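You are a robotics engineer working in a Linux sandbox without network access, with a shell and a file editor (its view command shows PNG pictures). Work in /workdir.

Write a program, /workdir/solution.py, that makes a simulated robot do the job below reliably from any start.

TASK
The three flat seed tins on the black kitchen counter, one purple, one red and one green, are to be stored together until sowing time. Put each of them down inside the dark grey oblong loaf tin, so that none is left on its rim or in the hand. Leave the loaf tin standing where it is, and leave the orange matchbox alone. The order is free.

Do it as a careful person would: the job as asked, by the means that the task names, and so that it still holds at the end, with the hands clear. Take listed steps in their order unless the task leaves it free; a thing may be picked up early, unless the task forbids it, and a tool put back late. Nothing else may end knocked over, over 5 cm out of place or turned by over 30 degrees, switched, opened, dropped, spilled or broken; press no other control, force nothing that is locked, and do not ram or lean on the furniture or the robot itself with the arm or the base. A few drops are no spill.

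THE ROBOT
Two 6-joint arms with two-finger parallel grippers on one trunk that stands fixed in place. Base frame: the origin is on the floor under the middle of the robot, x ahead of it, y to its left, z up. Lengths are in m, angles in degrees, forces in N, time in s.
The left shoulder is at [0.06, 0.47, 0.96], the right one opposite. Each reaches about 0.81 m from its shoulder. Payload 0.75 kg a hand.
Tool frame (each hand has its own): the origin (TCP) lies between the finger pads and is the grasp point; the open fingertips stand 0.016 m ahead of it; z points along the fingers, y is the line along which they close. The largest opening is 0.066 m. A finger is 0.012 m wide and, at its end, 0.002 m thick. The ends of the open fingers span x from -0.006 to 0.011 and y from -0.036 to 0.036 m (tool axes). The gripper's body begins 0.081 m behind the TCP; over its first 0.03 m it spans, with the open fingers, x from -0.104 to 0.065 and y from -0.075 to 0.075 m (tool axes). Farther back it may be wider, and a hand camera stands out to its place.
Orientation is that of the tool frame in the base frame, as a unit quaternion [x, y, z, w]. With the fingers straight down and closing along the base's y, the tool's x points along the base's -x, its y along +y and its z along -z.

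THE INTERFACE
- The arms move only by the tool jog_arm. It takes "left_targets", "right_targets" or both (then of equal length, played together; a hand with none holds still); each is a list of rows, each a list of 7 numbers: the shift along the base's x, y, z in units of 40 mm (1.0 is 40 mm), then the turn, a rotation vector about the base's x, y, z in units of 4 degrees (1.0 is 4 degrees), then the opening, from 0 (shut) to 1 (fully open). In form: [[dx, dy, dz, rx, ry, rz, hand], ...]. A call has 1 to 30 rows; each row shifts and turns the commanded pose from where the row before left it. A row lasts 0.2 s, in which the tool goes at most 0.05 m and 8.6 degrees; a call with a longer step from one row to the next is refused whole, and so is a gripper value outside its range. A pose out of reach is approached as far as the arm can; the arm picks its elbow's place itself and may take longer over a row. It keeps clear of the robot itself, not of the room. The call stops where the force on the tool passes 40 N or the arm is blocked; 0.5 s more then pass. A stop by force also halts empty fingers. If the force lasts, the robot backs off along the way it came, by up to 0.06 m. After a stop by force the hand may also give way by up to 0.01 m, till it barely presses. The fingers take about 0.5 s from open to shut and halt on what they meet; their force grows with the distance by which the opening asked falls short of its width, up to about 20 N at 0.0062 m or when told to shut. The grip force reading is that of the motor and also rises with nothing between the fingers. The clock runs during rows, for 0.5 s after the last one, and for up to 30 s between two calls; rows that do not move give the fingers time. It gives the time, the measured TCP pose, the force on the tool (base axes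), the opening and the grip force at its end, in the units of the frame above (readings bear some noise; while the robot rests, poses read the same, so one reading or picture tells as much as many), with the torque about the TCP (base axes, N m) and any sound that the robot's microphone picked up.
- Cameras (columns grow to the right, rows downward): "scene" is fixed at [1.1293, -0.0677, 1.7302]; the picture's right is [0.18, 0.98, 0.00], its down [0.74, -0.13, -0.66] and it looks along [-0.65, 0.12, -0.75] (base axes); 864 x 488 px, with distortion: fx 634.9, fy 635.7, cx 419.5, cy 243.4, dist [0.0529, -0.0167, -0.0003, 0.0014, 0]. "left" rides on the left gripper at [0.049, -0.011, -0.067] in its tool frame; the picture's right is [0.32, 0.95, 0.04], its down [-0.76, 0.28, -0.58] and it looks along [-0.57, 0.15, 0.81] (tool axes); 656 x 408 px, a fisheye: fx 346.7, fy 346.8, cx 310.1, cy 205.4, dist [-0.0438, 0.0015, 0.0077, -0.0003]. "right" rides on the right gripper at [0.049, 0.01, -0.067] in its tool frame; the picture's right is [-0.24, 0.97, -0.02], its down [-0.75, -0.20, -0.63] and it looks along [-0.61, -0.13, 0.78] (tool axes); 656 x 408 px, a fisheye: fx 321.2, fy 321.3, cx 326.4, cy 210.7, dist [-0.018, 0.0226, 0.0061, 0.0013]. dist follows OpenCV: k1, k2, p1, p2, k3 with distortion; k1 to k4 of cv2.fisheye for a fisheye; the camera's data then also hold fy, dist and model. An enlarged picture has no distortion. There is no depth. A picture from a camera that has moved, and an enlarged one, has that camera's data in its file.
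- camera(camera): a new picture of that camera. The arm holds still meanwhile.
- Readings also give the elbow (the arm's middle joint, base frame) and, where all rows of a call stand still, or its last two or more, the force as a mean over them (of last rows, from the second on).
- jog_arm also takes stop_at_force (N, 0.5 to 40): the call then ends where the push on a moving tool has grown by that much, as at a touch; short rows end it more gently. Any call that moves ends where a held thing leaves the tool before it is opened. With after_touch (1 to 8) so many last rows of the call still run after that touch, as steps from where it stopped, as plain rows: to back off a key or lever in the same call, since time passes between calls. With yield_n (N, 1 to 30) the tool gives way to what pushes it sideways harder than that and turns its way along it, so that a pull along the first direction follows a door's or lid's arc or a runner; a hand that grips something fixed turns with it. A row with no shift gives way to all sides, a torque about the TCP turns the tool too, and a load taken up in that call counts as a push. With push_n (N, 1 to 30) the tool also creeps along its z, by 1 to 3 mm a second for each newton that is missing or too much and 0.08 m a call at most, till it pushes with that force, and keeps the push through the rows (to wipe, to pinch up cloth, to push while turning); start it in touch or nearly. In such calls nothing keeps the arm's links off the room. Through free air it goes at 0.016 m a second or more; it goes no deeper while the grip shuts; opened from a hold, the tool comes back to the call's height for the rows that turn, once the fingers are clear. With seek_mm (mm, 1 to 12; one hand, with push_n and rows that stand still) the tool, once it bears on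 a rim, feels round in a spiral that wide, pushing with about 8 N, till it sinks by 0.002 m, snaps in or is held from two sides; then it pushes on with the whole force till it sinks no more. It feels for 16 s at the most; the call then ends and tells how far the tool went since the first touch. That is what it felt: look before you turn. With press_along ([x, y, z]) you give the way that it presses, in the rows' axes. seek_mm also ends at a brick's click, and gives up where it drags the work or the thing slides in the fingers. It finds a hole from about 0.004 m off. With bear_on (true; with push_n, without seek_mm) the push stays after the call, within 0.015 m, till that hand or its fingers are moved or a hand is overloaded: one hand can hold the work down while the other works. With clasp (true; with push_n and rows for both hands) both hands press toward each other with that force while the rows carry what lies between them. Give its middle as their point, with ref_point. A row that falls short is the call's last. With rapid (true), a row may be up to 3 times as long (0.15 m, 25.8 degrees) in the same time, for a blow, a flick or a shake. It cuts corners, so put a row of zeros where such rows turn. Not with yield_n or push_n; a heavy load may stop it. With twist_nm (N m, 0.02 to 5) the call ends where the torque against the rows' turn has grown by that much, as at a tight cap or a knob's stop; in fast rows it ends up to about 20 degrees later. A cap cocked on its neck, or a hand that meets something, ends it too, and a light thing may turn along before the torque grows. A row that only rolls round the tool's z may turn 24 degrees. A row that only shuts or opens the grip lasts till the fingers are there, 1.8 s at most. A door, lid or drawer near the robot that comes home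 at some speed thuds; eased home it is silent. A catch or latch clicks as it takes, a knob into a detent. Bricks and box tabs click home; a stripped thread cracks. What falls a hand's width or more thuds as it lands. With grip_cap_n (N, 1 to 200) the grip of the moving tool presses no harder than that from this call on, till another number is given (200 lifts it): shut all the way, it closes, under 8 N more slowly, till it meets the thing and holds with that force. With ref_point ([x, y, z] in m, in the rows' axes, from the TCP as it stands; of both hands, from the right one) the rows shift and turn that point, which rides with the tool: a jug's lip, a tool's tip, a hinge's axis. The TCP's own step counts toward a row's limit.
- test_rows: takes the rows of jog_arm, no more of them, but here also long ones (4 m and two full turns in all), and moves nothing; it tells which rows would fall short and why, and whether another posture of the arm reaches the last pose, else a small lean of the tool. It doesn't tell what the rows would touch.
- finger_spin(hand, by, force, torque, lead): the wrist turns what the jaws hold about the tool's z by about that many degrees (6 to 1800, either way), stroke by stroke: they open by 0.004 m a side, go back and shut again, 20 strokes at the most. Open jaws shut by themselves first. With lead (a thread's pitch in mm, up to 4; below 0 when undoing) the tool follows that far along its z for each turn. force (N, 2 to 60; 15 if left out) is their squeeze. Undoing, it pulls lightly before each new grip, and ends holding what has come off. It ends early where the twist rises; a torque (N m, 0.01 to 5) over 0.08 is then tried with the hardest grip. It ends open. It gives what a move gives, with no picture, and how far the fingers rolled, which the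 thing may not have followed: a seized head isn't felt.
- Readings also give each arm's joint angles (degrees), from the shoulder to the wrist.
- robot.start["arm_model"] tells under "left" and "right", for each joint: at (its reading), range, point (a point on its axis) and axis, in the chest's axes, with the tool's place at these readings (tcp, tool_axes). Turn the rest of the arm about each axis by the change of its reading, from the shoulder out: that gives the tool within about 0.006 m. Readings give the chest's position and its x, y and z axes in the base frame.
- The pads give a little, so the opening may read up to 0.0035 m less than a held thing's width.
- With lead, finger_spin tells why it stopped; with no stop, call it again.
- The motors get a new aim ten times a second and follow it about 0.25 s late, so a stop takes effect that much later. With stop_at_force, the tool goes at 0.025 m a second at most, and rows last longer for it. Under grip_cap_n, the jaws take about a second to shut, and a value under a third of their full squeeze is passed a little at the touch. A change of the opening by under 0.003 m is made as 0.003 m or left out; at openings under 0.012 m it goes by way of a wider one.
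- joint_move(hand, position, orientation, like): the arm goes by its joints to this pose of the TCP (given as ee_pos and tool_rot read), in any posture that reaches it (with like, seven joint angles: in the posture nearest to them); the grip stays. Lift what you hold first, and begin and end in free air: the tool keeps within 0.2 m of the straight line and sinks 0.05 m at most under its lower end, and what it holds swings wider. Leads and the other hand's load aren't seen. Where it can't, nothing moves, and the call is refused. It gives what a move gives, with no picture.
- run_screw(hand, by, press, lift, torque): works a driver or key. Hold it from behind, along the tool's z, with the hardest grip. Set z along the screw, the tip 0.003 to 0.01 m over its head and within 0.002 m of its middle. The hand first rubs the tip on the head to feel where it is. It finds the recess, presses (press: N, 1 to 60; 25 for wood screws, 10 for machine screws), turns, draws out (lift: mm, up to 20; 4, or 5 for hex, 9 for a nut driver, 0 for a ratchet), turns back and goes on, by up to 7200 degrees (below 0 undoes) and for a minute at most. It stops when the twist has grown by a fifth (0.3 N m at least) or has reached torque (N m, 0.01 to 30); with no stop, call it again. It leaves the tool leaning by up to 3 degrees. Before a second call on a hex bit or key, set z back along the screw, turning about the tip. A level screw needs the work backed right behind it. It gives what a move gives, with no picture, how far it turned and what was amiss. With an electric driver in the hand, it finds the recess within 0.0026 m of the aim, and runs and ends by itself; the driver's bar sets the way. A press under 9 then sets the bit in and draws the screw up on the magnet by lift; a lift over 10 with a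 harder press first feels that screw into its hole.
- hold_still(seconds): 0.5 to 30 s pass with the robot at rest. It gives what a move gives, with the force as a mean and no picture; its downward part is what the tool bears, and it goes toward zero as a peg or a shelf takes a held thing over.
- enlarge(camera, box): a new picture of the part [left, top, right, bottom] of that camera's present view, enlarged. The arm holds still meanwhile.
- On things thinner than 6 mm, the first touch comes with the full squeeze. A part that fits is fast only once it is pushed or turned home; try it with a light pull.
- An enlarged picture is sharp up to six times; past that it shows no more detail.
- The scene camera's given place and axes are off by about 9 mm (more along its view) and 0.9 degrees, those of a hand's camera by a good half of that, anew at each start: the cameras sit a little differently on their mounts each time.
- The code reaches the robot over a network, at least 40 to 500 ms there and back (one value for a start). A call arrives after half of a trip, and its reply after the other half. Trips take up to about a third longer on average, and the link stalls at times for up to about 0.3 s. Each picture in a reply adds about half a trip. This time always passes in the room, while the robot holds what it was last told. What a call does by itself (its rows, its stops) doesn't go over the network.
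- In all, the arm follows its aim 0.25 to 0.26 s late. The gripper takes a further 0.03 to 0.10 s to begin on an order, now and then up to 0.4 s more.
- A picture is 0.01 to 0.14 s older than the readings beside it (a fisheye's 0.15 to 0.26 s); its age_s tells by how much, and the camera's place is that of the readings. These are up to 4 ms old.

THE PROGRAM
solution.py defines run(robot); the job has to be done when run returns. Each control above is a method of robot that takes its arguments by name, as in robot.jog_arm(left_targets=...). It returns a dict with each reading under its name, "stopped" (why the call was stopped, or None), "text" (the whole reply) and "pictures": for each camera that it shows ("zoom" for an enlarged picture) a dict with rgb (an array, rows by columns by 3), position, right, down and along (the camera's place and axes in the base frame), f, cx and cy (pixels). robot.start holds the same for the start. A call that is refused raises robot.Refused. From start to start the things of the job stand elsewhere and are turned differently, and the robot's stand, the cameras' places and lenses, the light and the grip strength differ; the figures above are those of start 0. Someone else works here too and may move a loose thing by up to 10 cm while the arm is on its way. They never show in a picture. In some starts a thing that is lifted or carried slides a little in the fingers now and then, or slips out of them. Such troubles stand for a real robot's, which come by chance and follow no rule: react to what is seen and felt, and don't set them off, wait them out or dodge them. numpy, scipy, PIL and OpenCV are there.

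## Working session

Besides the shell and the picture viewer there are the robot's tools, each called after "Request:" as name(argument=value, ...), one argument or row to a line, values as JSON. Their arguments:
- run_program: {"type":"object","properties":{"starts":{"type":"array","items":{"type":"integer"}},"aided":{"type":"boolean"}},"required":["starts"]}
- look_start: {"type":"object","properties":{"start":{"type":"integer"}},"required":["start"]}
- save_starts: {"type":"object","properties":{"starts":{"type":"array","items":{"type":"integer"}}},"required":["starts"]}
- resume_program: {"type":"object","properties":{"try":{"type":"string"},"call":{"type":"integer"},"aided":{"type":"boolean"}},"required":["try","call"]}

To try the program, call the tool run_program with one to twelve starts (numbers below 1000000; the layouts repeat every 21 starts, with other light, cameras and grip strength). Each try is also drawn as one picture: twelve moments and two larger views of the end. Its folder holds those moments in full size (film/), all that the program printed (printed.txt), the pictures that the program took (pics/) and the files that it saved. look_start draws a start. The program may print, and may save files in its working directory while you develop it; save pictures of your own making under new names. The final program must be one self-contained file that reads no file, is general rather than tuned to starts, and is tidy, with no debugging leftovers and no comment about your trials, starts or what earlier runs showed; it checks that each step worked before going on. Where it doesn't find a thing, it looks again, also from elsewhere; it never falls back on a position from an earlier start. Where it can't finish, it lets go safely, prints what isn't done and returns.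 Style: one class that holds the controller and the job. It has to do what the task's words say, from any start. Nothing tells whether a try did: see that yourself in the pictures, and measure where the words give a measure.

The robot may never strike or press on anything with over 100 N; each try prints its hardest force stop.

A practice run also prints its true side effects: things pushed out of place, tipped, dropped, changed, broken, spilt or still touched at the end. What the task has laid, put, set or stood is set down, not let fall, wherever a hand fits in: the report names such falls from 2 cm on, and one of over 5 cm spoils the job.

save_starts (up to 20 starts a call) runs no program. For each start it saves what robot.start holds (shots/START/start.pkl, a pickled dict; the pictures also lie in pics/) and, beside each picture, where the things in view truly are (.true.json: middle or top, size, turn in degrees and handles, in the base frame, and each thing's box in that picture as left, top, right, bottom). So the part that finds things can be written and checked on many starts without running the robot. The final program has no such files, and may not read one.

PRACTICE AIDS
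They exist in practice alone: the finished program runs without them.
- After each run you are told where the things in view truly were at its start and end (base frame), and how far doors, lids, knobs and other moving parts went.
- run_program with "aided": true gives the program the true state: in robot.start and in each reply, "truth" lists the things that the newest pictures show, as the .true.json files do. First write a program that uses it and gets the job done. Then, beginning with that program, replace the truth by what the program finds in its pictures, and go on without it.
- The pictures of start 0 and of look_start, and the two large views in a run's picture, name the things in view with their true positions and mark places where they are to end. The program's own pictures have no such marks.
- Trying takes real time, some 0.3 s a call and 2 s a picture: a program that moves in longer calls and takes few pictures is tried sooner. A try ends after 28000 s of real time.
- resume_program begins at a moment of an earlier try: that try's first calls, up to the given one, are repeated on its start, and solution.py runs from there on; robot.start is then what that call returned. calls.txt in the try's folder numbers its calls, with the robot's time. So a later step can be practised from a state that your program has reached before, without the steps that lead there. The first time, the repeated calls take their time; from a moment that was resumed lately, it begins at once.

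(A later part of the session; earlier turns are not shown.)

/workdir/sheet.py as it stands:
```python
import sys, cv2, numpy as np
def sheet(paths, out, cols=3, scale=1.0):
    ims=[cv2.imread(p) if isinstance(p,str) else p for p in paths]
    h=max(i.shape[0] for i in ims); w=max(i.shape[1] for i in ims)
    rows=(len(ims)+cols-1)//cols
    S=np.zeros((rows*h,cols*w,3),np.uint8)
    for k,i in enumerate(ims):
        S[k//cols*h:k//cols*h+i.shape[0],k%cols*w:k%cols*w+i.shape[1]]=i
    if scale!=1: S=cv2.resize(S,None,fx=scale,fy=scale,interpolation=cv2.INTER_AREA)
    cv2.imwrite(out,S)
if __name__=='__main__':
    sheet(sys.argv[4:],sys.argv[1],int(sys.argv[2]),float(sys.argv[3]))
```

View /workdir/pics/a.png

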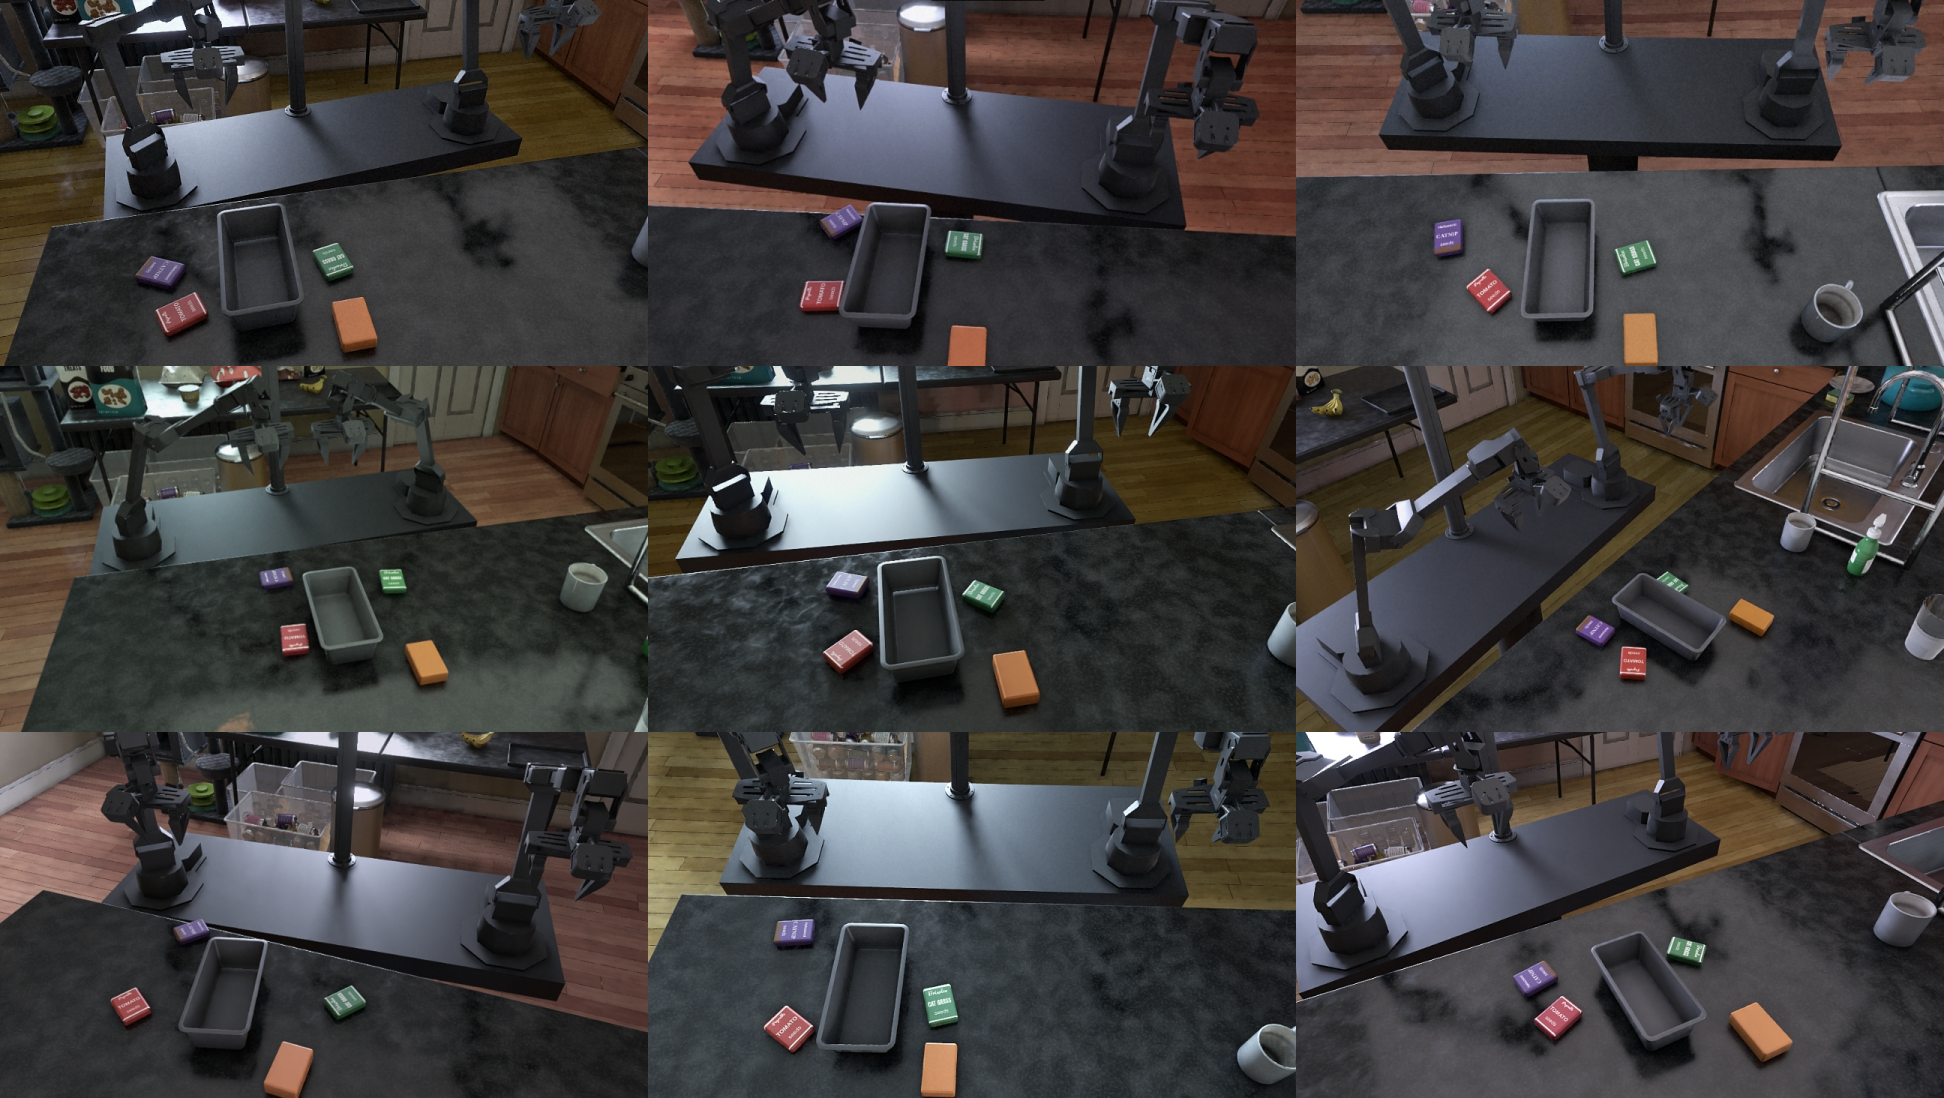

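View /workdir/pics/b.png

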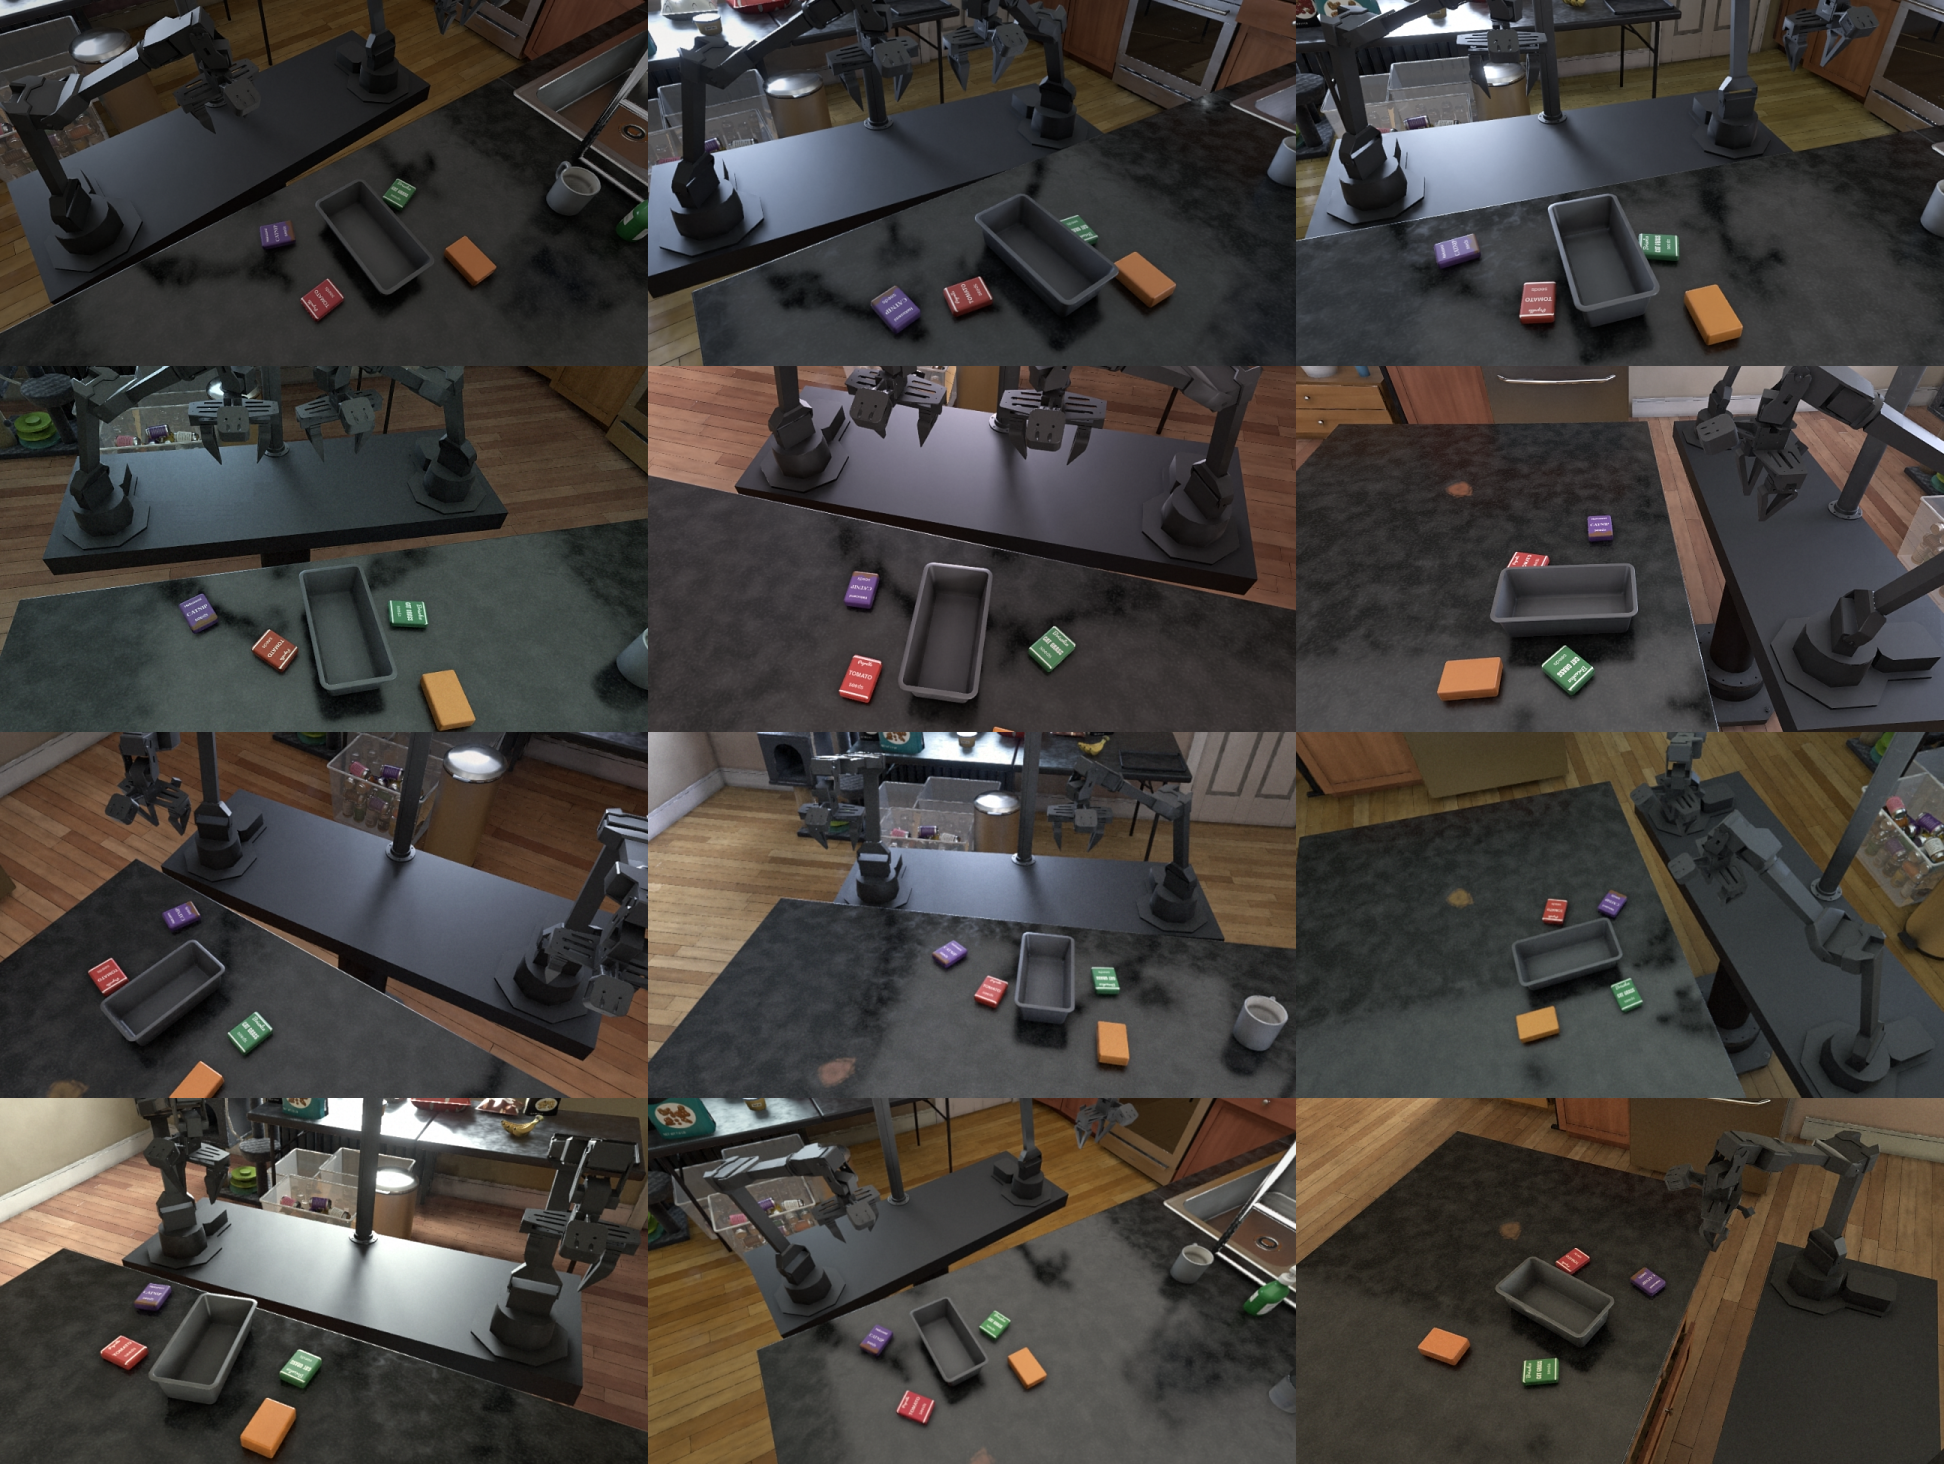

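```bash
cd /workdir; python3 sheet.py pics/a.png 4 0.7 shots/{1,2,3,4,5,6,7,8}/pics/000_right.png shots/{4,11,13,15}/pics/000_left.png
python3 - <<'E'
import pickle, json, numpy as np
from scipy.spatial.transform import Rotation as R
np.set_printoptions(precision=3,suppress=True,linewidth=200)
for i in range(0,40,3):
    s=pickle.load(open(f'shots/{i}/start.pkl','rb'))
    o=f'{i} sc f={s["pictures"]["scene"]["f"]} '
    for h in ('left','right'):
        p=s['pictures'][h]; Rt=R.from_quat(s[h+'_tool_rot']).as_matrix()
        o+=f" {Rt.T@(p['position']-s[h+'_ee_pos'])} {Rt.T@p['along']} f={p['f']} {p['rgb'].shape[:2]} {s[h+'_finger_gap']}"
    print(o)
print('needed roll for reach 0.595 with pitch<=35')
for i in range(21):
    t=json.load(open(f'shots/{i}/pics/000_scene.true.json'))
    o=f'{i}: '
    for th in t['things']:
        if th['name']=='seed tin':
            c=np.array(th['centre']); a=np.radians(th['yaw']); v=np.array([np.cos(a),np.sin(a),0]); u=np.array([-v[1],v[0],0])
            best=None
            for h,sh in (('L',[.06,.47,.96]),('R',[.06,-.47,.96])):
                for roll in range(-30,31):
                    for pitch in range(-35,36):
                        z=R.from_rotvec(u*np.radians(roll)).apply(R.from_rotvec(v*np.radians(pitch)).apply([0,0,-1]))
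                        w=c+[0,0,-0.005]-0.212*z
                        if np.linalg.norm(w-sh)<0.595:
                            k=(abs(roll),abs(pitch),h,round(np.linalg.norm((c-sh)[:2]),3))
                            if best is None or k<best: best=k
            o+=f' {best[2]} r={best[3]} roll {best[0]} pitch {best[1]} |'
        elif th['name']=='loaf tin' and 'centre' in th:
            c=np.array(th['centre']); o+=f" loaf rL {np.linalg.norm(c[:2]-[.06,.47]):.3f} rR {np.linalg.norm(c[:2]-[.06,-.47]):.3f}"
    print(o)
E
```

```text
0 sc f=634.9  [ 0.049 -0.01  -0.068] [-0.568  0.152  0.809] f=346.7 (408, 656) 0.066 [ 0.05   0.011 -0.067] [-0.615 -0.135  0.777] f=321.2 (408, 656) 0.066
3 sc f=649.9  [ 0.049 -0.016 -0.069] [-0.566  0.102  0.818] f=334.8 (408, 656) 0.066 [ 0.047  0.018 -0.066] [-0.529 -0.106  0.842] f=327.0 (408, 656) 0.066
6 sc f=643.5  [ 0.056 -0.016 -0.069] [-0.619  0.163  0.769] f=329.5 (408, 656) 0.066 [ 0.049  0.017 -0.066] [-0.513 -0.18   0.839] f=329.8 (408, 656) 0.066
9 sc f=571.7  [ 0.049 -0.016 -0.064] [-0.558  0.104  0.823] f=329.2 (408, 656) 0.066 [ 0.047  0.01  -0.064] [-0.62 -0.15  0.77] f=329.6 (408, 656) 0.066
12 sc f=634.7  [ 0.047 -0.015 -0.069] [-0.624  0.2    0.755] f=319.9 (408, 656) 0.066 [ 0.048  0.017 -0.068] [-0.606 -0.153  0.78 ] f=333.2 (408, 656) 0.066
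15 sc f=564.7  [ 0.051 -0.012 -0.064] [-0.546  0.151  0.824] f=332.9 (408, 656) 0.0659 [ 0.052  0.009 -0.067] [-0.591 -0.175  0.788] f=319.9 (408, 656) 0.0659
18 sc f=643.5  [ 0.051 -0.015 -0.067] [-0.562  0.122  0.818] f=339.5 (408, 656) 0.0659 [ 0.047  0.016 -0.068] [-0.614 -0.119  0.78 ] f=334.8 (408, 656) 0.0659
21 sc f=656.4  [ 0.046 -0.014 -0.065] [-0.626  0.2    0.754] f=309.1 (408, 656) 0.066 [ 0.052  0.008 -0.066] [-0.626 -0.155  0.764] f=346.9 (408, 656) 0.066
24 sc f=649.9  [ 0.056 -0.011 -0.068] [-0.588  0.188  0.787] f=352.5 (408, 656) 0.0661 [ 0.051  0.011 -0.066] [-0.622 -0.125  0.773] f=334.0 (408, 656) 0.0661
27 sc f=571.3  [ 0.051 -0.011 -0.07 ] [-0.628  0.207  0.751] f=328.1 (408, 656) 0.0659 [ 0.047  0.018 -0.064] [-0.614 -0.152  0.774] f=341.1 (408, 656) 0.0659
30 sc f=641.8  [ 0.051 -0.014 -0.069] [-0.545  0.179  0.819] f=322.4 (408, 656) 0.0659 [ 0.055  0.014 -0.069] [-0.624 -0.173  0.762] f=319.6 (408, 656) 0.0659
33 sc f=649.9  [ 0.046 -0.017 -0.065] [-0.631  0.138  0.763] f=326.0 (408, 656) 0.066 [ 0.05   0.01  -0.068] [-0.624 -0.178  0.761] f=320.3 (408, 656) 0.066
36 sc f=656.4  [ 0.052 -0.019 -0.068] [-0.497  0.165  0.852] f=343.1 (408, 656) 0.066 [ 0.046  0.016 -0.063] [-0.512 -0.17   0.842] f=354.0 (408, 656) 0.066
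39 sc f=617.2  [ 0.049 -0.01  -0.069] [-0.631  0.182  0.754] f=306.9 (408, 656) 0.0659 [ 0.054  0.019 -0.066] [-0.539 -0.104  0.836] f=340.8 (408, 656) 0.0659
needed roll for reach 0.595 with pitch<=35
0:  R r=0.451 roll 0 pitch 0 | R r=0.643 roll 0 pitch 29 | L r=0.642 roll 6 pitch 34 | loaf rL 0.780 rR 0.685
1:  R r=0.418 roll 0 pitch 0 | R r=0.532 roll 0 pitch 0 | R r=0.598 roll 0 pitch 9 | loaf rL 0.900 rR 0.522
2:  R r=0.453 roll 0 pitch 0 | R r=0.591 roll 0 pitch 13 | L r=0.468 roll 0 pitch 0 | loaf rL 0.615 rR 0.623
3:  R r=0.483 roll 0 pitch 0 | R r=0.63 roll 0 pitch 17 | L r=0.624 roll 0 pitch 16 | loaf rL 0.743 rR 0.658
4:  R r=0.495 roll 0 pitch 0 | R r=0.667 roll 0 pitch 34 | L r=0.517 roll 0 pitch 0 | loaf rL 0.712 rR 0.717
5:  R r=0.481 roll 0 pitch 0 | R r=0.633 roll 15 pitch 18 | L r=0.578 roll 3 pitch 0 | loaf rL 0.712 rR 0.673
6:  R r=0.515 roll 0 pitch 0 | R r=0.603 roll 9 pitch 0 | L r=0.588 roll 0 pitch 6 | loaf rL 0.712 rR 0.690
7:  R r=0.328 roll 0 pitch 0 | R r=0.516 roll 0 pitch 0 | L r=0.508 roll 0 pitch 0 | loaf rL 0.709 rR 0.568
8:  R r=0.351 roll 0 pitch 0 | R r=0.572 roll 0 pitch 2 | R r=0.673 roll 0 pitch 32 | loaf rL 0.776 rR 0.568
9:  R r=0.506 roll 0 pitch 0 | R r=0.595 roll 1 pitch 33 | L r=0.613 roll 3 pitch 35 | loaf rL 0.748 rR 0.721
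10:  R r=0.47 roll 0 pitch 0 | R r=0.607 roll 0 pitch 21 | L r=0.531 roll 0 pitch 0 | loaf rL 0.668 rR 0.677
11:  R r=0.555 roll 0 pitch 0 | R r=0.647 roll 0 pitch 33 | L r=0.536 roll 0 pitch 0 | loaf rL 0.630 rR 0.744
12:  R r=0.384 roll 0 pitch 0 | R r=0.588 roll 0 pitch 7 | L r=0.581 roll 0 pitch 8 | loaf rL 0.684 rR 0.625
13:  R r=0.462 roll 0 pitch 0 | R r=0.632 roll 0 pitch 16 | L r=0.519 roll 0 pitch 0 | loaf rL 0.631 rR 0.716
14:  R r=0.484 roll 0 pitch 0 | R r=0.651 roll 0 pitch 27 | L r=0.495 roll 0 pitch 0 | loaf rL 0.628 rR 0.660
15:  L r=0.559 roll 0 pitch 0 | L r=0.646 roll 0 pitch 21 | L r=0.515 roll 0 pitch 0 | loaf rL 0.520 rR 0.987
16:  R r=0.3 roll 0 pitch 0 | R r=0.51 roll 0 pitch 0 | R r=0.635 roll 1 pitch 35 | loaf rL 0.868 rR 0.540
17:  R r=0.464 roll 0 pitch 0 | R r=0.63 roll 1 pitch 35 | L r=0.496 roll 0 pitch 0 | loaf rL 0.611 rR 0.696
18:  R r=0.51 roll 0 pitch 0 | R r=0.617 roll 0 pitch 15 | L r=0.54 roll 0 pitch 0 | loaf rL 0.709 rR 0.726
19:  R r=0.337 roll 0 pitch 0 | R r=0.513 roll 0 pitch 0 | L r=0.542 roll 0 pitch 0 | loaf rL 0.705 rR 0.556
20:  R r=0.361 roll 0 pitch 0 | R r=0.58 roll 0 pitch 3 | R r=0.625 roll 3 pitch 35 | loaf rL 0.860 rR 0.535
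```

View /workdir/pics/a.png

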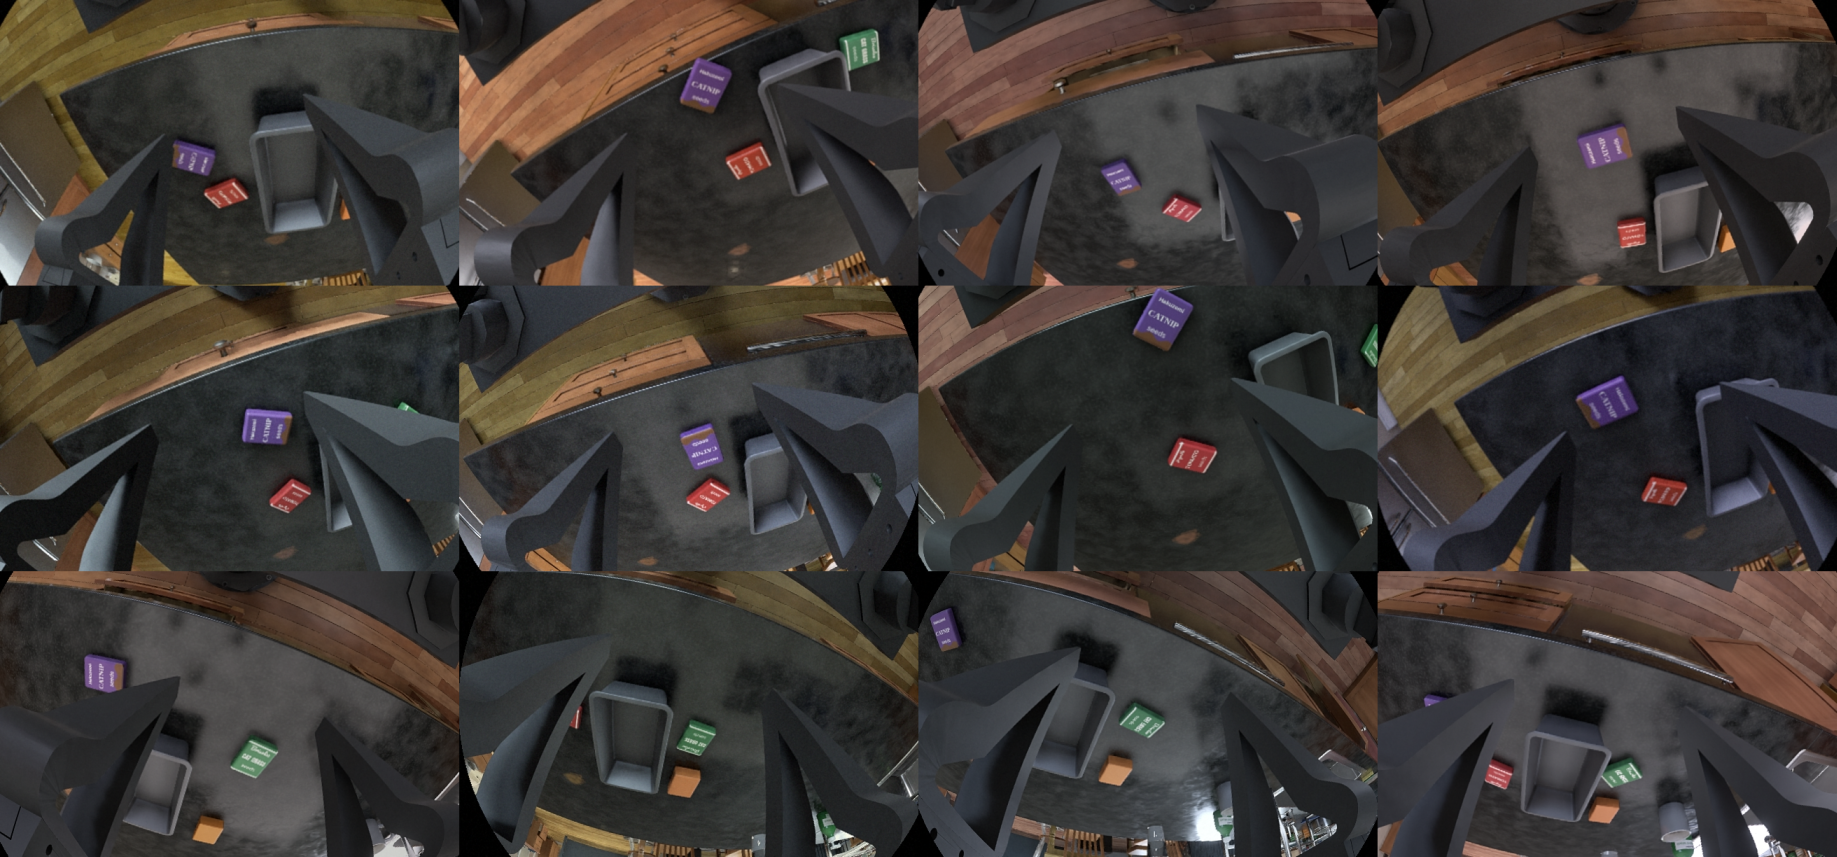

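```bash
cd /workdir; mkdir -p dev; cat > dev/common.py <<'E'
import pickle
import numpy as np, cv2
from scipy.spatial.transform import Rotation as Rot
np.set_printoptions(precision=4,suppress=True,linewidth=200)
def camR(p): return np.stack([p['right'],p['down'],p['along']],1)
def proj_cam(p,P):
    P=np.atleast_2d(P); d=p.get('dist'); m=p.get('model')
    if m=='fisheye':
        r=np.hypot(P[:,0],P[:,1]); t=np.arctan2(r,P[:,2]); t2=t*t
        s=t*(1+t2*(d[0]+t2*(d[1]+t2*(d[2]+t2*d[3]))))/np.maximum(r,1e-9); x,y=P[:,0]*s,P[:,1]*s
    else:
        x,y=P[:,0]/P[:,2],P[:,1]/P[:,2]
        if d is not None:
            r2=x*x+y*y; k=1+r2*(d[0]+r2*(d[1]+r2*d[4]))
            x,y=x*k+2*d[2]*x*y+d[3]*(r2+2*x*x), y*k+d[2]*(r2+2*y*y)+2*d[3]*x*y
    return np.stack([p['f']*x+p['cx'],p.get('fy',p['f'])*y+p['cy']],1)
def proj(p,P): return proj_cam(p,(np.atleast_2d(P)-p['position'])@camR(p))
DOWN=np.diag([-1.,1,-1])
class X:
    def __init__(s,robot):
        s.r=robot; s.last=robot.start; s.log=[('start',robot.start)]
        s.cmd={h:s.pose(h) for h in ('left','right')}; s.open={'left':1.,'right':1.}
    def pose(s,h): return np.array(s.last[h+'_ee_pos']),Rot.from_quat(s.last[h+'_tool_rot']).as_matrix()
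    def go(s,h,p,R=None,g=None,step=0.03,still=0,tag='',**k):
        p0,R0=s.cmd[h]; R=R0 if R is None else R; p=np.array(p,float)
        if g is not None: s.open[h]=g
        rv=Rot.from_matrix(R@R0.T).as_rotvec(degrees=True); d=p-p0
        n=int(max(1,np.ceil(np.linalg.norm(d)/step),np.ceil(np.linalg.norm(rv)/8)))
        rows=[[*(d/n/.04),*(rv/n/4),s.open[h]]]*n+[[0]*6+[s.open[h]]]*still
        for i in range(0,len(rows),30):
            s.last=s.r.jog_arm(**{h+'_targets':[[float(x) for x in r] for r in rows[i:i+30]]},**k)
        s.cmd[h]=(p,R); s.log.append(('go'+tag,{**{a:b for a,b in s.last.items()},'cmd':(p,R),'hand':h}))
        pm,Rm=s.pose(h)
        print(tag,'t',s.last['clock'],'cmd',p,'err mm',np.round((pm-p)*1e3,1),'deg',np.round(Rot.from_matrix(Rm@R.T).as_rotvec(degrees=True),1),'F',s.last[h+'_wrist_force'],'gap',s.last[h+'_finger_gap'],s.last['stopped'])
        return s.last
    def cam(s,c,tag=''):
        r=s.r.camera(camera=c); s.log.append(('cam'+tag,r)); return r
    def zoom(s,P,half,tag=''):
        p=s.r.start['pictures']['scene']; u=proj(p,P)[0]; w=half*p['f']/np.linalg.norm(P-p['position'])
        r=s.r.enlarge(camera='scene',box=[int(max(0,u[0]-w)),int(max(0,u[1]-w)),int(min(863,u[0]+w)),int(min(487,u[1]+w))]); s.log.append(('zoom'+tag,r)); return r
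    def save(s): pickle.dump(s.log,open('log.pkl','wb'))
def Rz(a): return Rot.from_euler('z',a,degrees=True).as_matrix()
def Ry(a): return Rot.from_euler('y',a,degrees=True).as_matrix()
def Rx(a): return Rot.from_euler('x',a,degrees=True).as_matrix()
E
cat > dev/e1.py <<'E'
def run(robot):
    x=X(robot); h='right'
    P=np.array([0.45,-0.2,1.05])
    r=x.go(h,P,DOWN); print(r['text']); print(r.keys(), r['pictures'].keys())
    x.go(h,P); x.go(h,P)
    for a in (0,90,180):
        x.go(h,P,Rz(a*0.999)@DOWN); r=x.zoom(P+[0,0,.08],.15)
    print(r['text'], r.keys(), {k:(v if k!='rgb' else v.shape) for k,v in r['pictures']['zoom'].items()})
    x.go(h,P,Rz(90)@DOWN);x.go(h,P,DOWN)
    for ax in range(3):
        for d in (2,4,6,8,10,8,6,4,2,0):
            Q=P.copy(); Q[ax]+=d/1e3; x.go(h,Q)
    r=robot.test_rows(right_targets=[[1,0,0,0,0,0,1]]*8); print(r)
    x.save()
E
cat dev/common.py dev/e1.py > solution.py
```

```text
(no output)
```

Request:
run_program(
  starts=[0],
  aided=true,
)

```text
start 0: the program ran to its end; ended at 51 s after 42 calls; force stops 0; side effects: none; picture: runs/003_start0/film.png
truly, at the start (base frame, m): seed tin middle [0.451, -0.245, 0.915], turned 68.0 degrees; loaf tin top [0.619, -0.074, 0.911], turned 168.0 degrees; seed tin middle [0.66, -0.239, 0.915], turned -21.0 degrees; seed tin middle [0.575, 0.086, 0.915], turned -63.0 degrees; loaf tin middle [0.619, -0.074, 0.944], turned 168.0 degrees
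truly, at the end (base frame, m): seed tin middle [0.451, -0.245, 0.915], turned 68.0 degrees; loaf tin top [0.619, -0.074, 0.911], turned 168.0 degrees; seed tin middle [0.66, -0.239, 0.915], turned -21.0 degrees; seed tin middle [0.575, 0.086, 0.915], turned -63.0 degrees; loaf tin middle [0.619, -0.074, 0.944], turned 168.0 degrees
 0.8  0.1] F [15.1, 12.5, 7.1] gap 0.066 None
 t 38.7 cmd [ 0.45  -0.198  1.05 ] err mm [  1.3   1.7 -10.1] deg [-0.3  0.9  0.2] F [15.8, 11.8, 6.6] gap 0.066 None
 t 39.8 cmd [ 0.45 -0.2   1.05] err mm [  1.7   1.3 -13.6] deg [-0.6  1.1  0.2] F [20.0, 14.4, 7.6] gap 0.066 None
 t 40.8 cmd [ 0.45  -0.2    1.052] err mm [  1.3   1.  -15.8] deg [-0.7  1.4  0.2] F [2.7, 2.0, -5.4] gap 0.066 None
 t 41.9 cmd [ 0.45  -0.2    1.054] err mm [  0.4   0.7 -17. ] deg [-0.8  1.5  0.2] F [0.1, 0.1, -6.9] gap 0.066 None
 t 42.9 cmd [ 0.45  -0.2    1.056] err mm [  0.4   0.5 -16.6] deg [-0.7  1.5  0.2] F [-1.9, -0.8, -8.2] gap 0.066 None
 t 44.0 cmd [ 0.45  -0.2    1.058] err mm [ -0.3  -0.2 -19. ] deg [-0.9  1.7  0.2] F [0.9, 0.6, -8.1] gap 0.066 None
 t 45.0 cmd [ 0.45 -0.2   1.06] err mm [  0.    0.  -17.5] deg [-0.8  1.6  0.2] F [-1.8, -0.2, -7.8] gap 0.066 None
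 t 46.0 cmd [ 0.45  -0.2    1.058] err mm [  0.    0.  -15.4] deg [-0.8  1.6  0.2] F [16.2, 10.3, 3.3] gap 0.066 None
 t 47.0 cmd [ 0.45  -0.2    1.056] err mm [  1.    0.4 -13.2] deg [-0.6  1.3  0.2] F [20.1, 14.5, 7.7] gap 0.066 None
 t 48.1 cmd [ 0.45  -0.2    1.054] err mm [  0.5   0.4 -14.8] deg [-0.6  1.4  0.2] F [20.9, 14.4, 6.9] gap 0.066 None
 t 49.1 cmd [ 0.45  -0.2    1.052] err mm [  0.6   0.2 -15.4] deg [-0.7  1.4  0.2] F [20.8, 15.4, 8.2] gap 0.066 None
 t 50.2 cmd [ 0.45 -0.2   1.05] err mm [  1.1   0.4 -13.8] deg [-0.6  1.3  0.2] F [18.9, 13.4, 7.1] gap 0.066 None
{'stopped': None, 'text': 'right hand would fall short: row 2, 3, 4, 5, 6, 7, 8 (row 2: the arm is stretched; short by 0.01 m and 0.0 degrees; no clear posture reaches the last pose from here)', 'right hand would fall short': 'row 2, 3, 4, 5, 6, 7, 8 (row 2: the arm is stretched; short by 0.01 m and 0.0 degrees; no clear posture reaches the last pose from here)', 'truth': [{'name': 'seed tin', 'centre': [0.451, -0.245, 0.915], 'size': [0.056, 0.076, 0.017], 'yaw': 68.0, 'tilt': 0, 'foot_top_z': [0.907, 0.924]}, {'name': 'loaf tin', 'top': [0.619, -0.074, 0.911], 'size': [0.214, 0.089], 'yaw': 168.0}, {'name': 'seed tin', 'centre': [0.66, -0.239, 0.915], 'size': [0.056, 0.076, 0.017], 'yaw': -21.0, 'tilt': 0, 'foot_top_z': [0.907, 0.924]}, {'name': 'seed tin', 'centre': [0.575, 0.086, 0.915], 'size': [0.056, 0.076, 0.017], 'yaw': -63.0, 'tilt': 0, 'foot_top_z': [0.907, 0.924]}, {'name': 'loaf tin', 'centre': [0.619, -0.074, 0.944], 'size': [0.26, 0.135, 0.074], 'yaw': 168.0, 'tilt': 0, 'foot_top_z': [0.907, 0.981]}], 'pictures': {}}
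```

```bash
cd /workdir; ls runs/003_start0 runs/003_start0/pics; head -62 runs/003_start0/printed.txt | cut -c1-700; head -5 runs/003_start0/calls.txt | cut -c1-200
```

```text
runs/003_start0:
calls.txt
film
film.png
log.pkl
pics
printed.txt
solution.py

runs/003_start0/pics:
000_left.json
000_left.png
000_right.json
000_right.png
000_scene.json
000_scene.png
006_zoom.json
006_zoom.png
008_zoom.json
008_zoom.png
011_zoom.json
011_zoom.png
 t 2.1 cmd [ 0.45 -0.2   1.05] err mm [-3.1 -4.3  0.9] deg [-0.1  0.3  0.2] F [-15.9, -10.7, -7.1] gap 0.066 None
clock: 2.1
left_ee_pos: [0.2997, 0.469, 1.1656]
left_tool_rot: [0.0, 1.0, -0.001, -0.004]
left_wrist_force: [-0.6, -0.5, -2.3]
left_moment: [0.07, -0.3, 0.08]
left_finger_gap: 0.066
left_finger_force: 0.2
left_joint angles: [0.2, -18.9, 0.0, 89.0, 0.1, 110.4, 0.1]
left_elbow: [0.0191, 0.47, 1.2629]
right_ee_pos: [0.4469, -0.2043, 1.0509]
right_tool_rot: [-0.002, 1.0, -0.001, -0.003]
right_wrist_force: [-15.9, -10.7, -7.1]
right_moment: [-0.14, 0.33, -0.03]
right_finger_gap: 0.066
right_finger_force: 0.0
right_joint angles: [34.4, 23.2, 0.0, 59.5, 0.1, 97.7, 34.2]
right_elbow: [0.2031, -0.3718, 1.2119]
right joints allow a turn about the tool's z of: [140.0, -210.0]
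chest position: [-0.0001, -0.0, 0.96]
chest axes: [[1.0, 0.0, 0.0], [0.0, 1.0, 0.0], [0.0, 0.0, 1.0]]
dict_keys(['stopped', 'text', 'clock', 'left_ee_pos', 'left_tool_rot', 'left_wrist_force', 'left_moment', 'left_finger_gap', 'left_finger_force', 'left_joint angles', 'left_elbow', 'right_ee_pos', 'right_tool_rot', 'right_wrist_force', 'right_moment', 'right_finger_gap', 'right_finger_force', 'right_joint angles', 'right_elbow', "right joints allow a turn about the tool's z of", 'chest position', 'chest axes', 'truth', 'pictures']) dict_keys([])
 t 3.1 cmd [ 0.45 -0.2   1.05] err mm [-2.2 -4.   0.3] deg [-0.1  0.3  0.2] F [-18.1, -10.3, -6.6] gap 0.066 None
 t 4.1 cmd [ 0.45 -0.2   1.05] err mm [-2.2 -4.   0.3] deg [-0.1  0.3  0.2] F [-16.5, -11.2, -6.5] gap 0.066 None
 t 5.1 cmd [ 0.45 -0.2   1.05] err mm [-2.2 -4.   0.3] deg [-0.1  0.3  0.2] F [-15.8, -10.1, -7.0] gap 0.066 None
 t 8.7 cmd [ 0.45 -0.2   1.05] err mm [-1.6 -2.1  0.5] deg [ 0.4  1.5 -0.2] F [-15.2, -9.5, -8.0] gap 0.066 None
 t 12.4 cmd [ 0.45 -0.2   1.05] err mm [-1.5 -2.1  0.4] deg [-1.1  1.4 -0.3] F [6.4, 4.7, 7.6] gap 0.066 None
2.35 times; it has an f, cx and cy of its own dict_keys(['stopped', 'text', '2.35 times; it has an f, cx and cy of its own', 'truth', 'pictures']) {'position': array([ 1.1293, -0.0677,  1.7302]), 'right': array([0.1774, 0.9841, 0.    ]), 'down': array([ 0.7368, -0.1328, -0.6629]), 'along': array([-0.6524,  0.1176, -0.7487]), 'f': 1491.7, 'cx': 857.7, 'cy': 388.8, 'age_s': 0.032, 'rgb': (486, 864, 3)}
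 t 16.2 cmd [ 0.45 -0.2   1.05] err mm [-0.4 -1.2 -6.6] deg [-0.1  1.9  0.3] F [10.6, 7.8, 6.5] gap 0.066 None
 t 19.4 cmd [ 0.45 -0.2   1.05] err mm [  1.4  -0.6 -14. ] deg [-0.5  1.3  0.5] F [17.3, 11.5, 5.1] gap 0.066 None
 t 20.4 cmd [ 0.452 -0.2    1.05 ] err mm [ -0.6  -0.6 -14. ] deg [-0.5  1.3  0.3] F [-2.1, -0.8, -7.2] gap 0.066 None
 t 21.5 cmd [ 0.454 -0.2    1.05 ] err mm [-1.4  0.2 -9.7] deg [-0.3  0.8  0.3] F [-9.1, -5.5, -7.9] gap 0.066 None
 t 22.5 cmd [ 0.456 -0.2    1.05 ] err mm [-1.8  0.5 -5. ] deg [0.1 0.3 0.2] F [-13.2, -9.1, -8.5] gap 0.066 None
 t 23.5 cmd [ 0.458 -0.2    1.05 ] err mm [-2.2  0.1 -1.4] deg [0.3 0.  0.2] F [-16.5, -10.8, -8.9] gap 0.066 None
 t 24.5 cmd [ 0.46 -0.2   1.05] err mm [-2.   0.2 -0.4] deg [ 0.3 -0.2  0.2] F [-18.1, -11.2, -9.8] gap 0.066 None
 t 25.5 cmd [ 0.458 -0.2    1.05 ] err mm [ 0.   0.2 -0.4] deg [ 0.3 -0.2  0.2] F [5.8, 4.5, 6.7] gap 0.066 None
 t 26.5 cmd [ 0.456 -0.2    1.05 ] err mm [ 1.4 -0.6 -3.3] deg [0.2 0.2 0.2] F [9.8, 5.8, 7.2] gap 0.066 None
 t 27.5 cmd [ 0.454 -0.2    1.05 ] err mm [ 1.8 -0.8 -7.5] deg [-0.1  0.6  0.2] F [13.1, 7.8, 8.1] gap 0.066 None
 t 28.5 cmd [ 0.452 -0.2    1.05 ] err mm [  2.5  -0.9 -11. ] deg [-0.5  1.   0.3] F [17.5, 11.4, 6.6] gap 0.066 None
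 t 29.5 cmd [ 0.45 -0.2   1.05] err mm [  2.3  -0.3 -15.6] deg [-0.7  1.4  0.3] F [21.0, 14.0, 7.5] gap 0.066 None
 t 30.6 cmd [ 0.45  -0.198  1.05 ] err mm [  1.1  -0.5 -15.6] deg [-0.7  1.4  0.3] F [10.2, 7.4, -0.3] gap 0.066 None
 t 31.6 cmd [ 0.45  -0.196  1.05 ] err mm [  1.   -2.1 -14.9] deg [-0.6  1.3  0.3] F [-2.2, -2.9, -8.2] gap 0.066 None
 t 32.6 cmd [ 0.45  -0.194  1.05 ] err mm [  0.5  -1.8 -12.8] deg [-0.5  1.1  0.3] F [-5.0, -4.4, -8.3] gap 0.066 None
 t 33.6 cmd [ 0.45  -0.192  1.05 ] err mm [  0.1  -2.4 -10.8] deg [-0.3  0.8  0.3] F [-7.3, -6.7, -8.7] gap 0.066 None
 t 34.6 cmd [ 0.45 -0.19  1.05] err mm [-0.1 -3.  -8.3] deg [-0.2  0.6  0.2] F [-11.1, -6.3, -8.9] gap 0.066 None
 t 35.6 cmd [ 0.45  -0.192  1.05 ] err mm [-0.5 -0.5 -8.2] deg [-0.2  0.6  0.2] F [0.5, -0.4, -1.4] gap 0.066 None
 t 36.7 cmd [ 0.45  -0.194  1.05 ] err mm [-0.4  0.8 -9.1] deg [-0.2  0.7  0.1] F [14.7, 11.3, 7.1] gap 0.066 None
 t 37.7 cmd [ 0.45  -0.196  1.05 ] err mm [ 0.8  0.5 -9.7] deg [-0.3  0.8  0.1] F [15.1, 12.5, 7.1] gap 0.066 None
 t 38.7 cmd [ 0.45  -0.198  1.05 ] err mm [  1.3   1.7 -10.1] deg [-0.3  0.9  0.2] F [15.8, 11.8, 6.6] gap 0.066 None
 t 39.8 cmd [ 0.45 -0.2   1.05] err mm [  1.7   1.3 -13.6] deg [-0.6  1.1  0.2] F [20.0, 14.4, 7.6] gap 0.066 None
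 t 40.8 cmd [ 0.45  -0.2    1.052] err mm [  1.3   1.  -15.8] deg [-0.7  1.4  0.2] F [2.7, 2.0, -5.4] gap 0.066 None
 t 41.9 cmd [ 0.45  -0.2    1.054] err mm [  0.4   0.7 -17. ] deg [-0.8  1.5  0.2] F [0.1, 0.1, -6.9] gap 0.066 None
 t 42.9 cmd [ 0.45  -0.2    1.056] err mm [  0.4   0.5 -16.6] deg [-0.7  1.5  0.2] F [-1.9, -0.8, -8.2] gap 0.066 None
 t 44.0 cmd [ 0.45  -0.2    1.058] err mm [ -0.3  -0.2 -19. ] deg [-0.9  1.7  0.2] F [0.9, 0.6, -8.1] gap 0.066 None
 t 45.0 cmd [ 0.45 -0.2   1.06] err mm [  0.    0.  -17.5] deg [-0.8  1.6  0.2] F [-1.8, -0.2, -7.8] gap 0.066 None
 t 46.0 cmd [ 0.45  -0.2    1.058] err mm [  0.    0.  -15.4] deg [-0.8  1.6  0.2] F [16.2, 10.3, 3.3] gap 0.066 None
 t 47.0 cmd [ 0.45  -0.2    1.056] err mm [  1.    0.4 -13.2] deg [-0.6  1.3  0.2] F [20.1, 14.5, 7.7] gap 0.066 None
 t 48.1 cmd [ 0.45  -0.2    1.054] err mm [  0.5   0.4 -14.8] deg [-0.6  1.4  0.2] F [20.9, 14.4, 6.9] gap 0.066 None
 t 49.1 cmd [ 0.45  -0.2    1.052] err mm [  0.6   0.2 -15.4] deg [-0.7  1.4  0.2] F [20.8, 15.4, 8.2] gap 0.066 None
 t 50.2 cmd [ 0.45 -0.2   1.05] err mm [  1.1   0.4 -13.8] deg [-0.6  1.3  0.2] F [18.9, 13.4, 7.1] gap 0.066 None
{'stopped': None, 'text': 'right hand would fall short: row 2, 3, 4, 5, 6, 7, 8 (row 2: the arm is stretched; short by 0.01 m and 0.0 degrees; no clear posture reaches the last pose from here)', 'right hand would fall short': 'row 2, 3, 4, 5, 6, 7, 8 (row 2: the arm is stretched; short by 0.01 m and 0.0 degrees; no clear posture reaches the last pose from here)', 'truth': [{'name': 'seed tin', 'centre': [0.451, -0.245, 0.915], 'size': [0.056, 0.076, 0.017], 'yaw': 68.0, 'tilt': 0, 'foot_top_z': [0.907, 0.924]}, {'name': 'loaf tin', 'top': [0.619, -0.074, 0.911], 'size': [0.214, 0.089], 'yaw': 168.0}, {'name': 'seed tin',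 'centre': [0.66, -0.239, 0.915], 'size': [0.056, 0.076, 0.017], 'yaw': 
1 2.1 s jog_arm
2 3.1 s jog_arm
3 4.1 s jog_arm
4 5.1 s jog_arm
5 5.4 s enlarge
```

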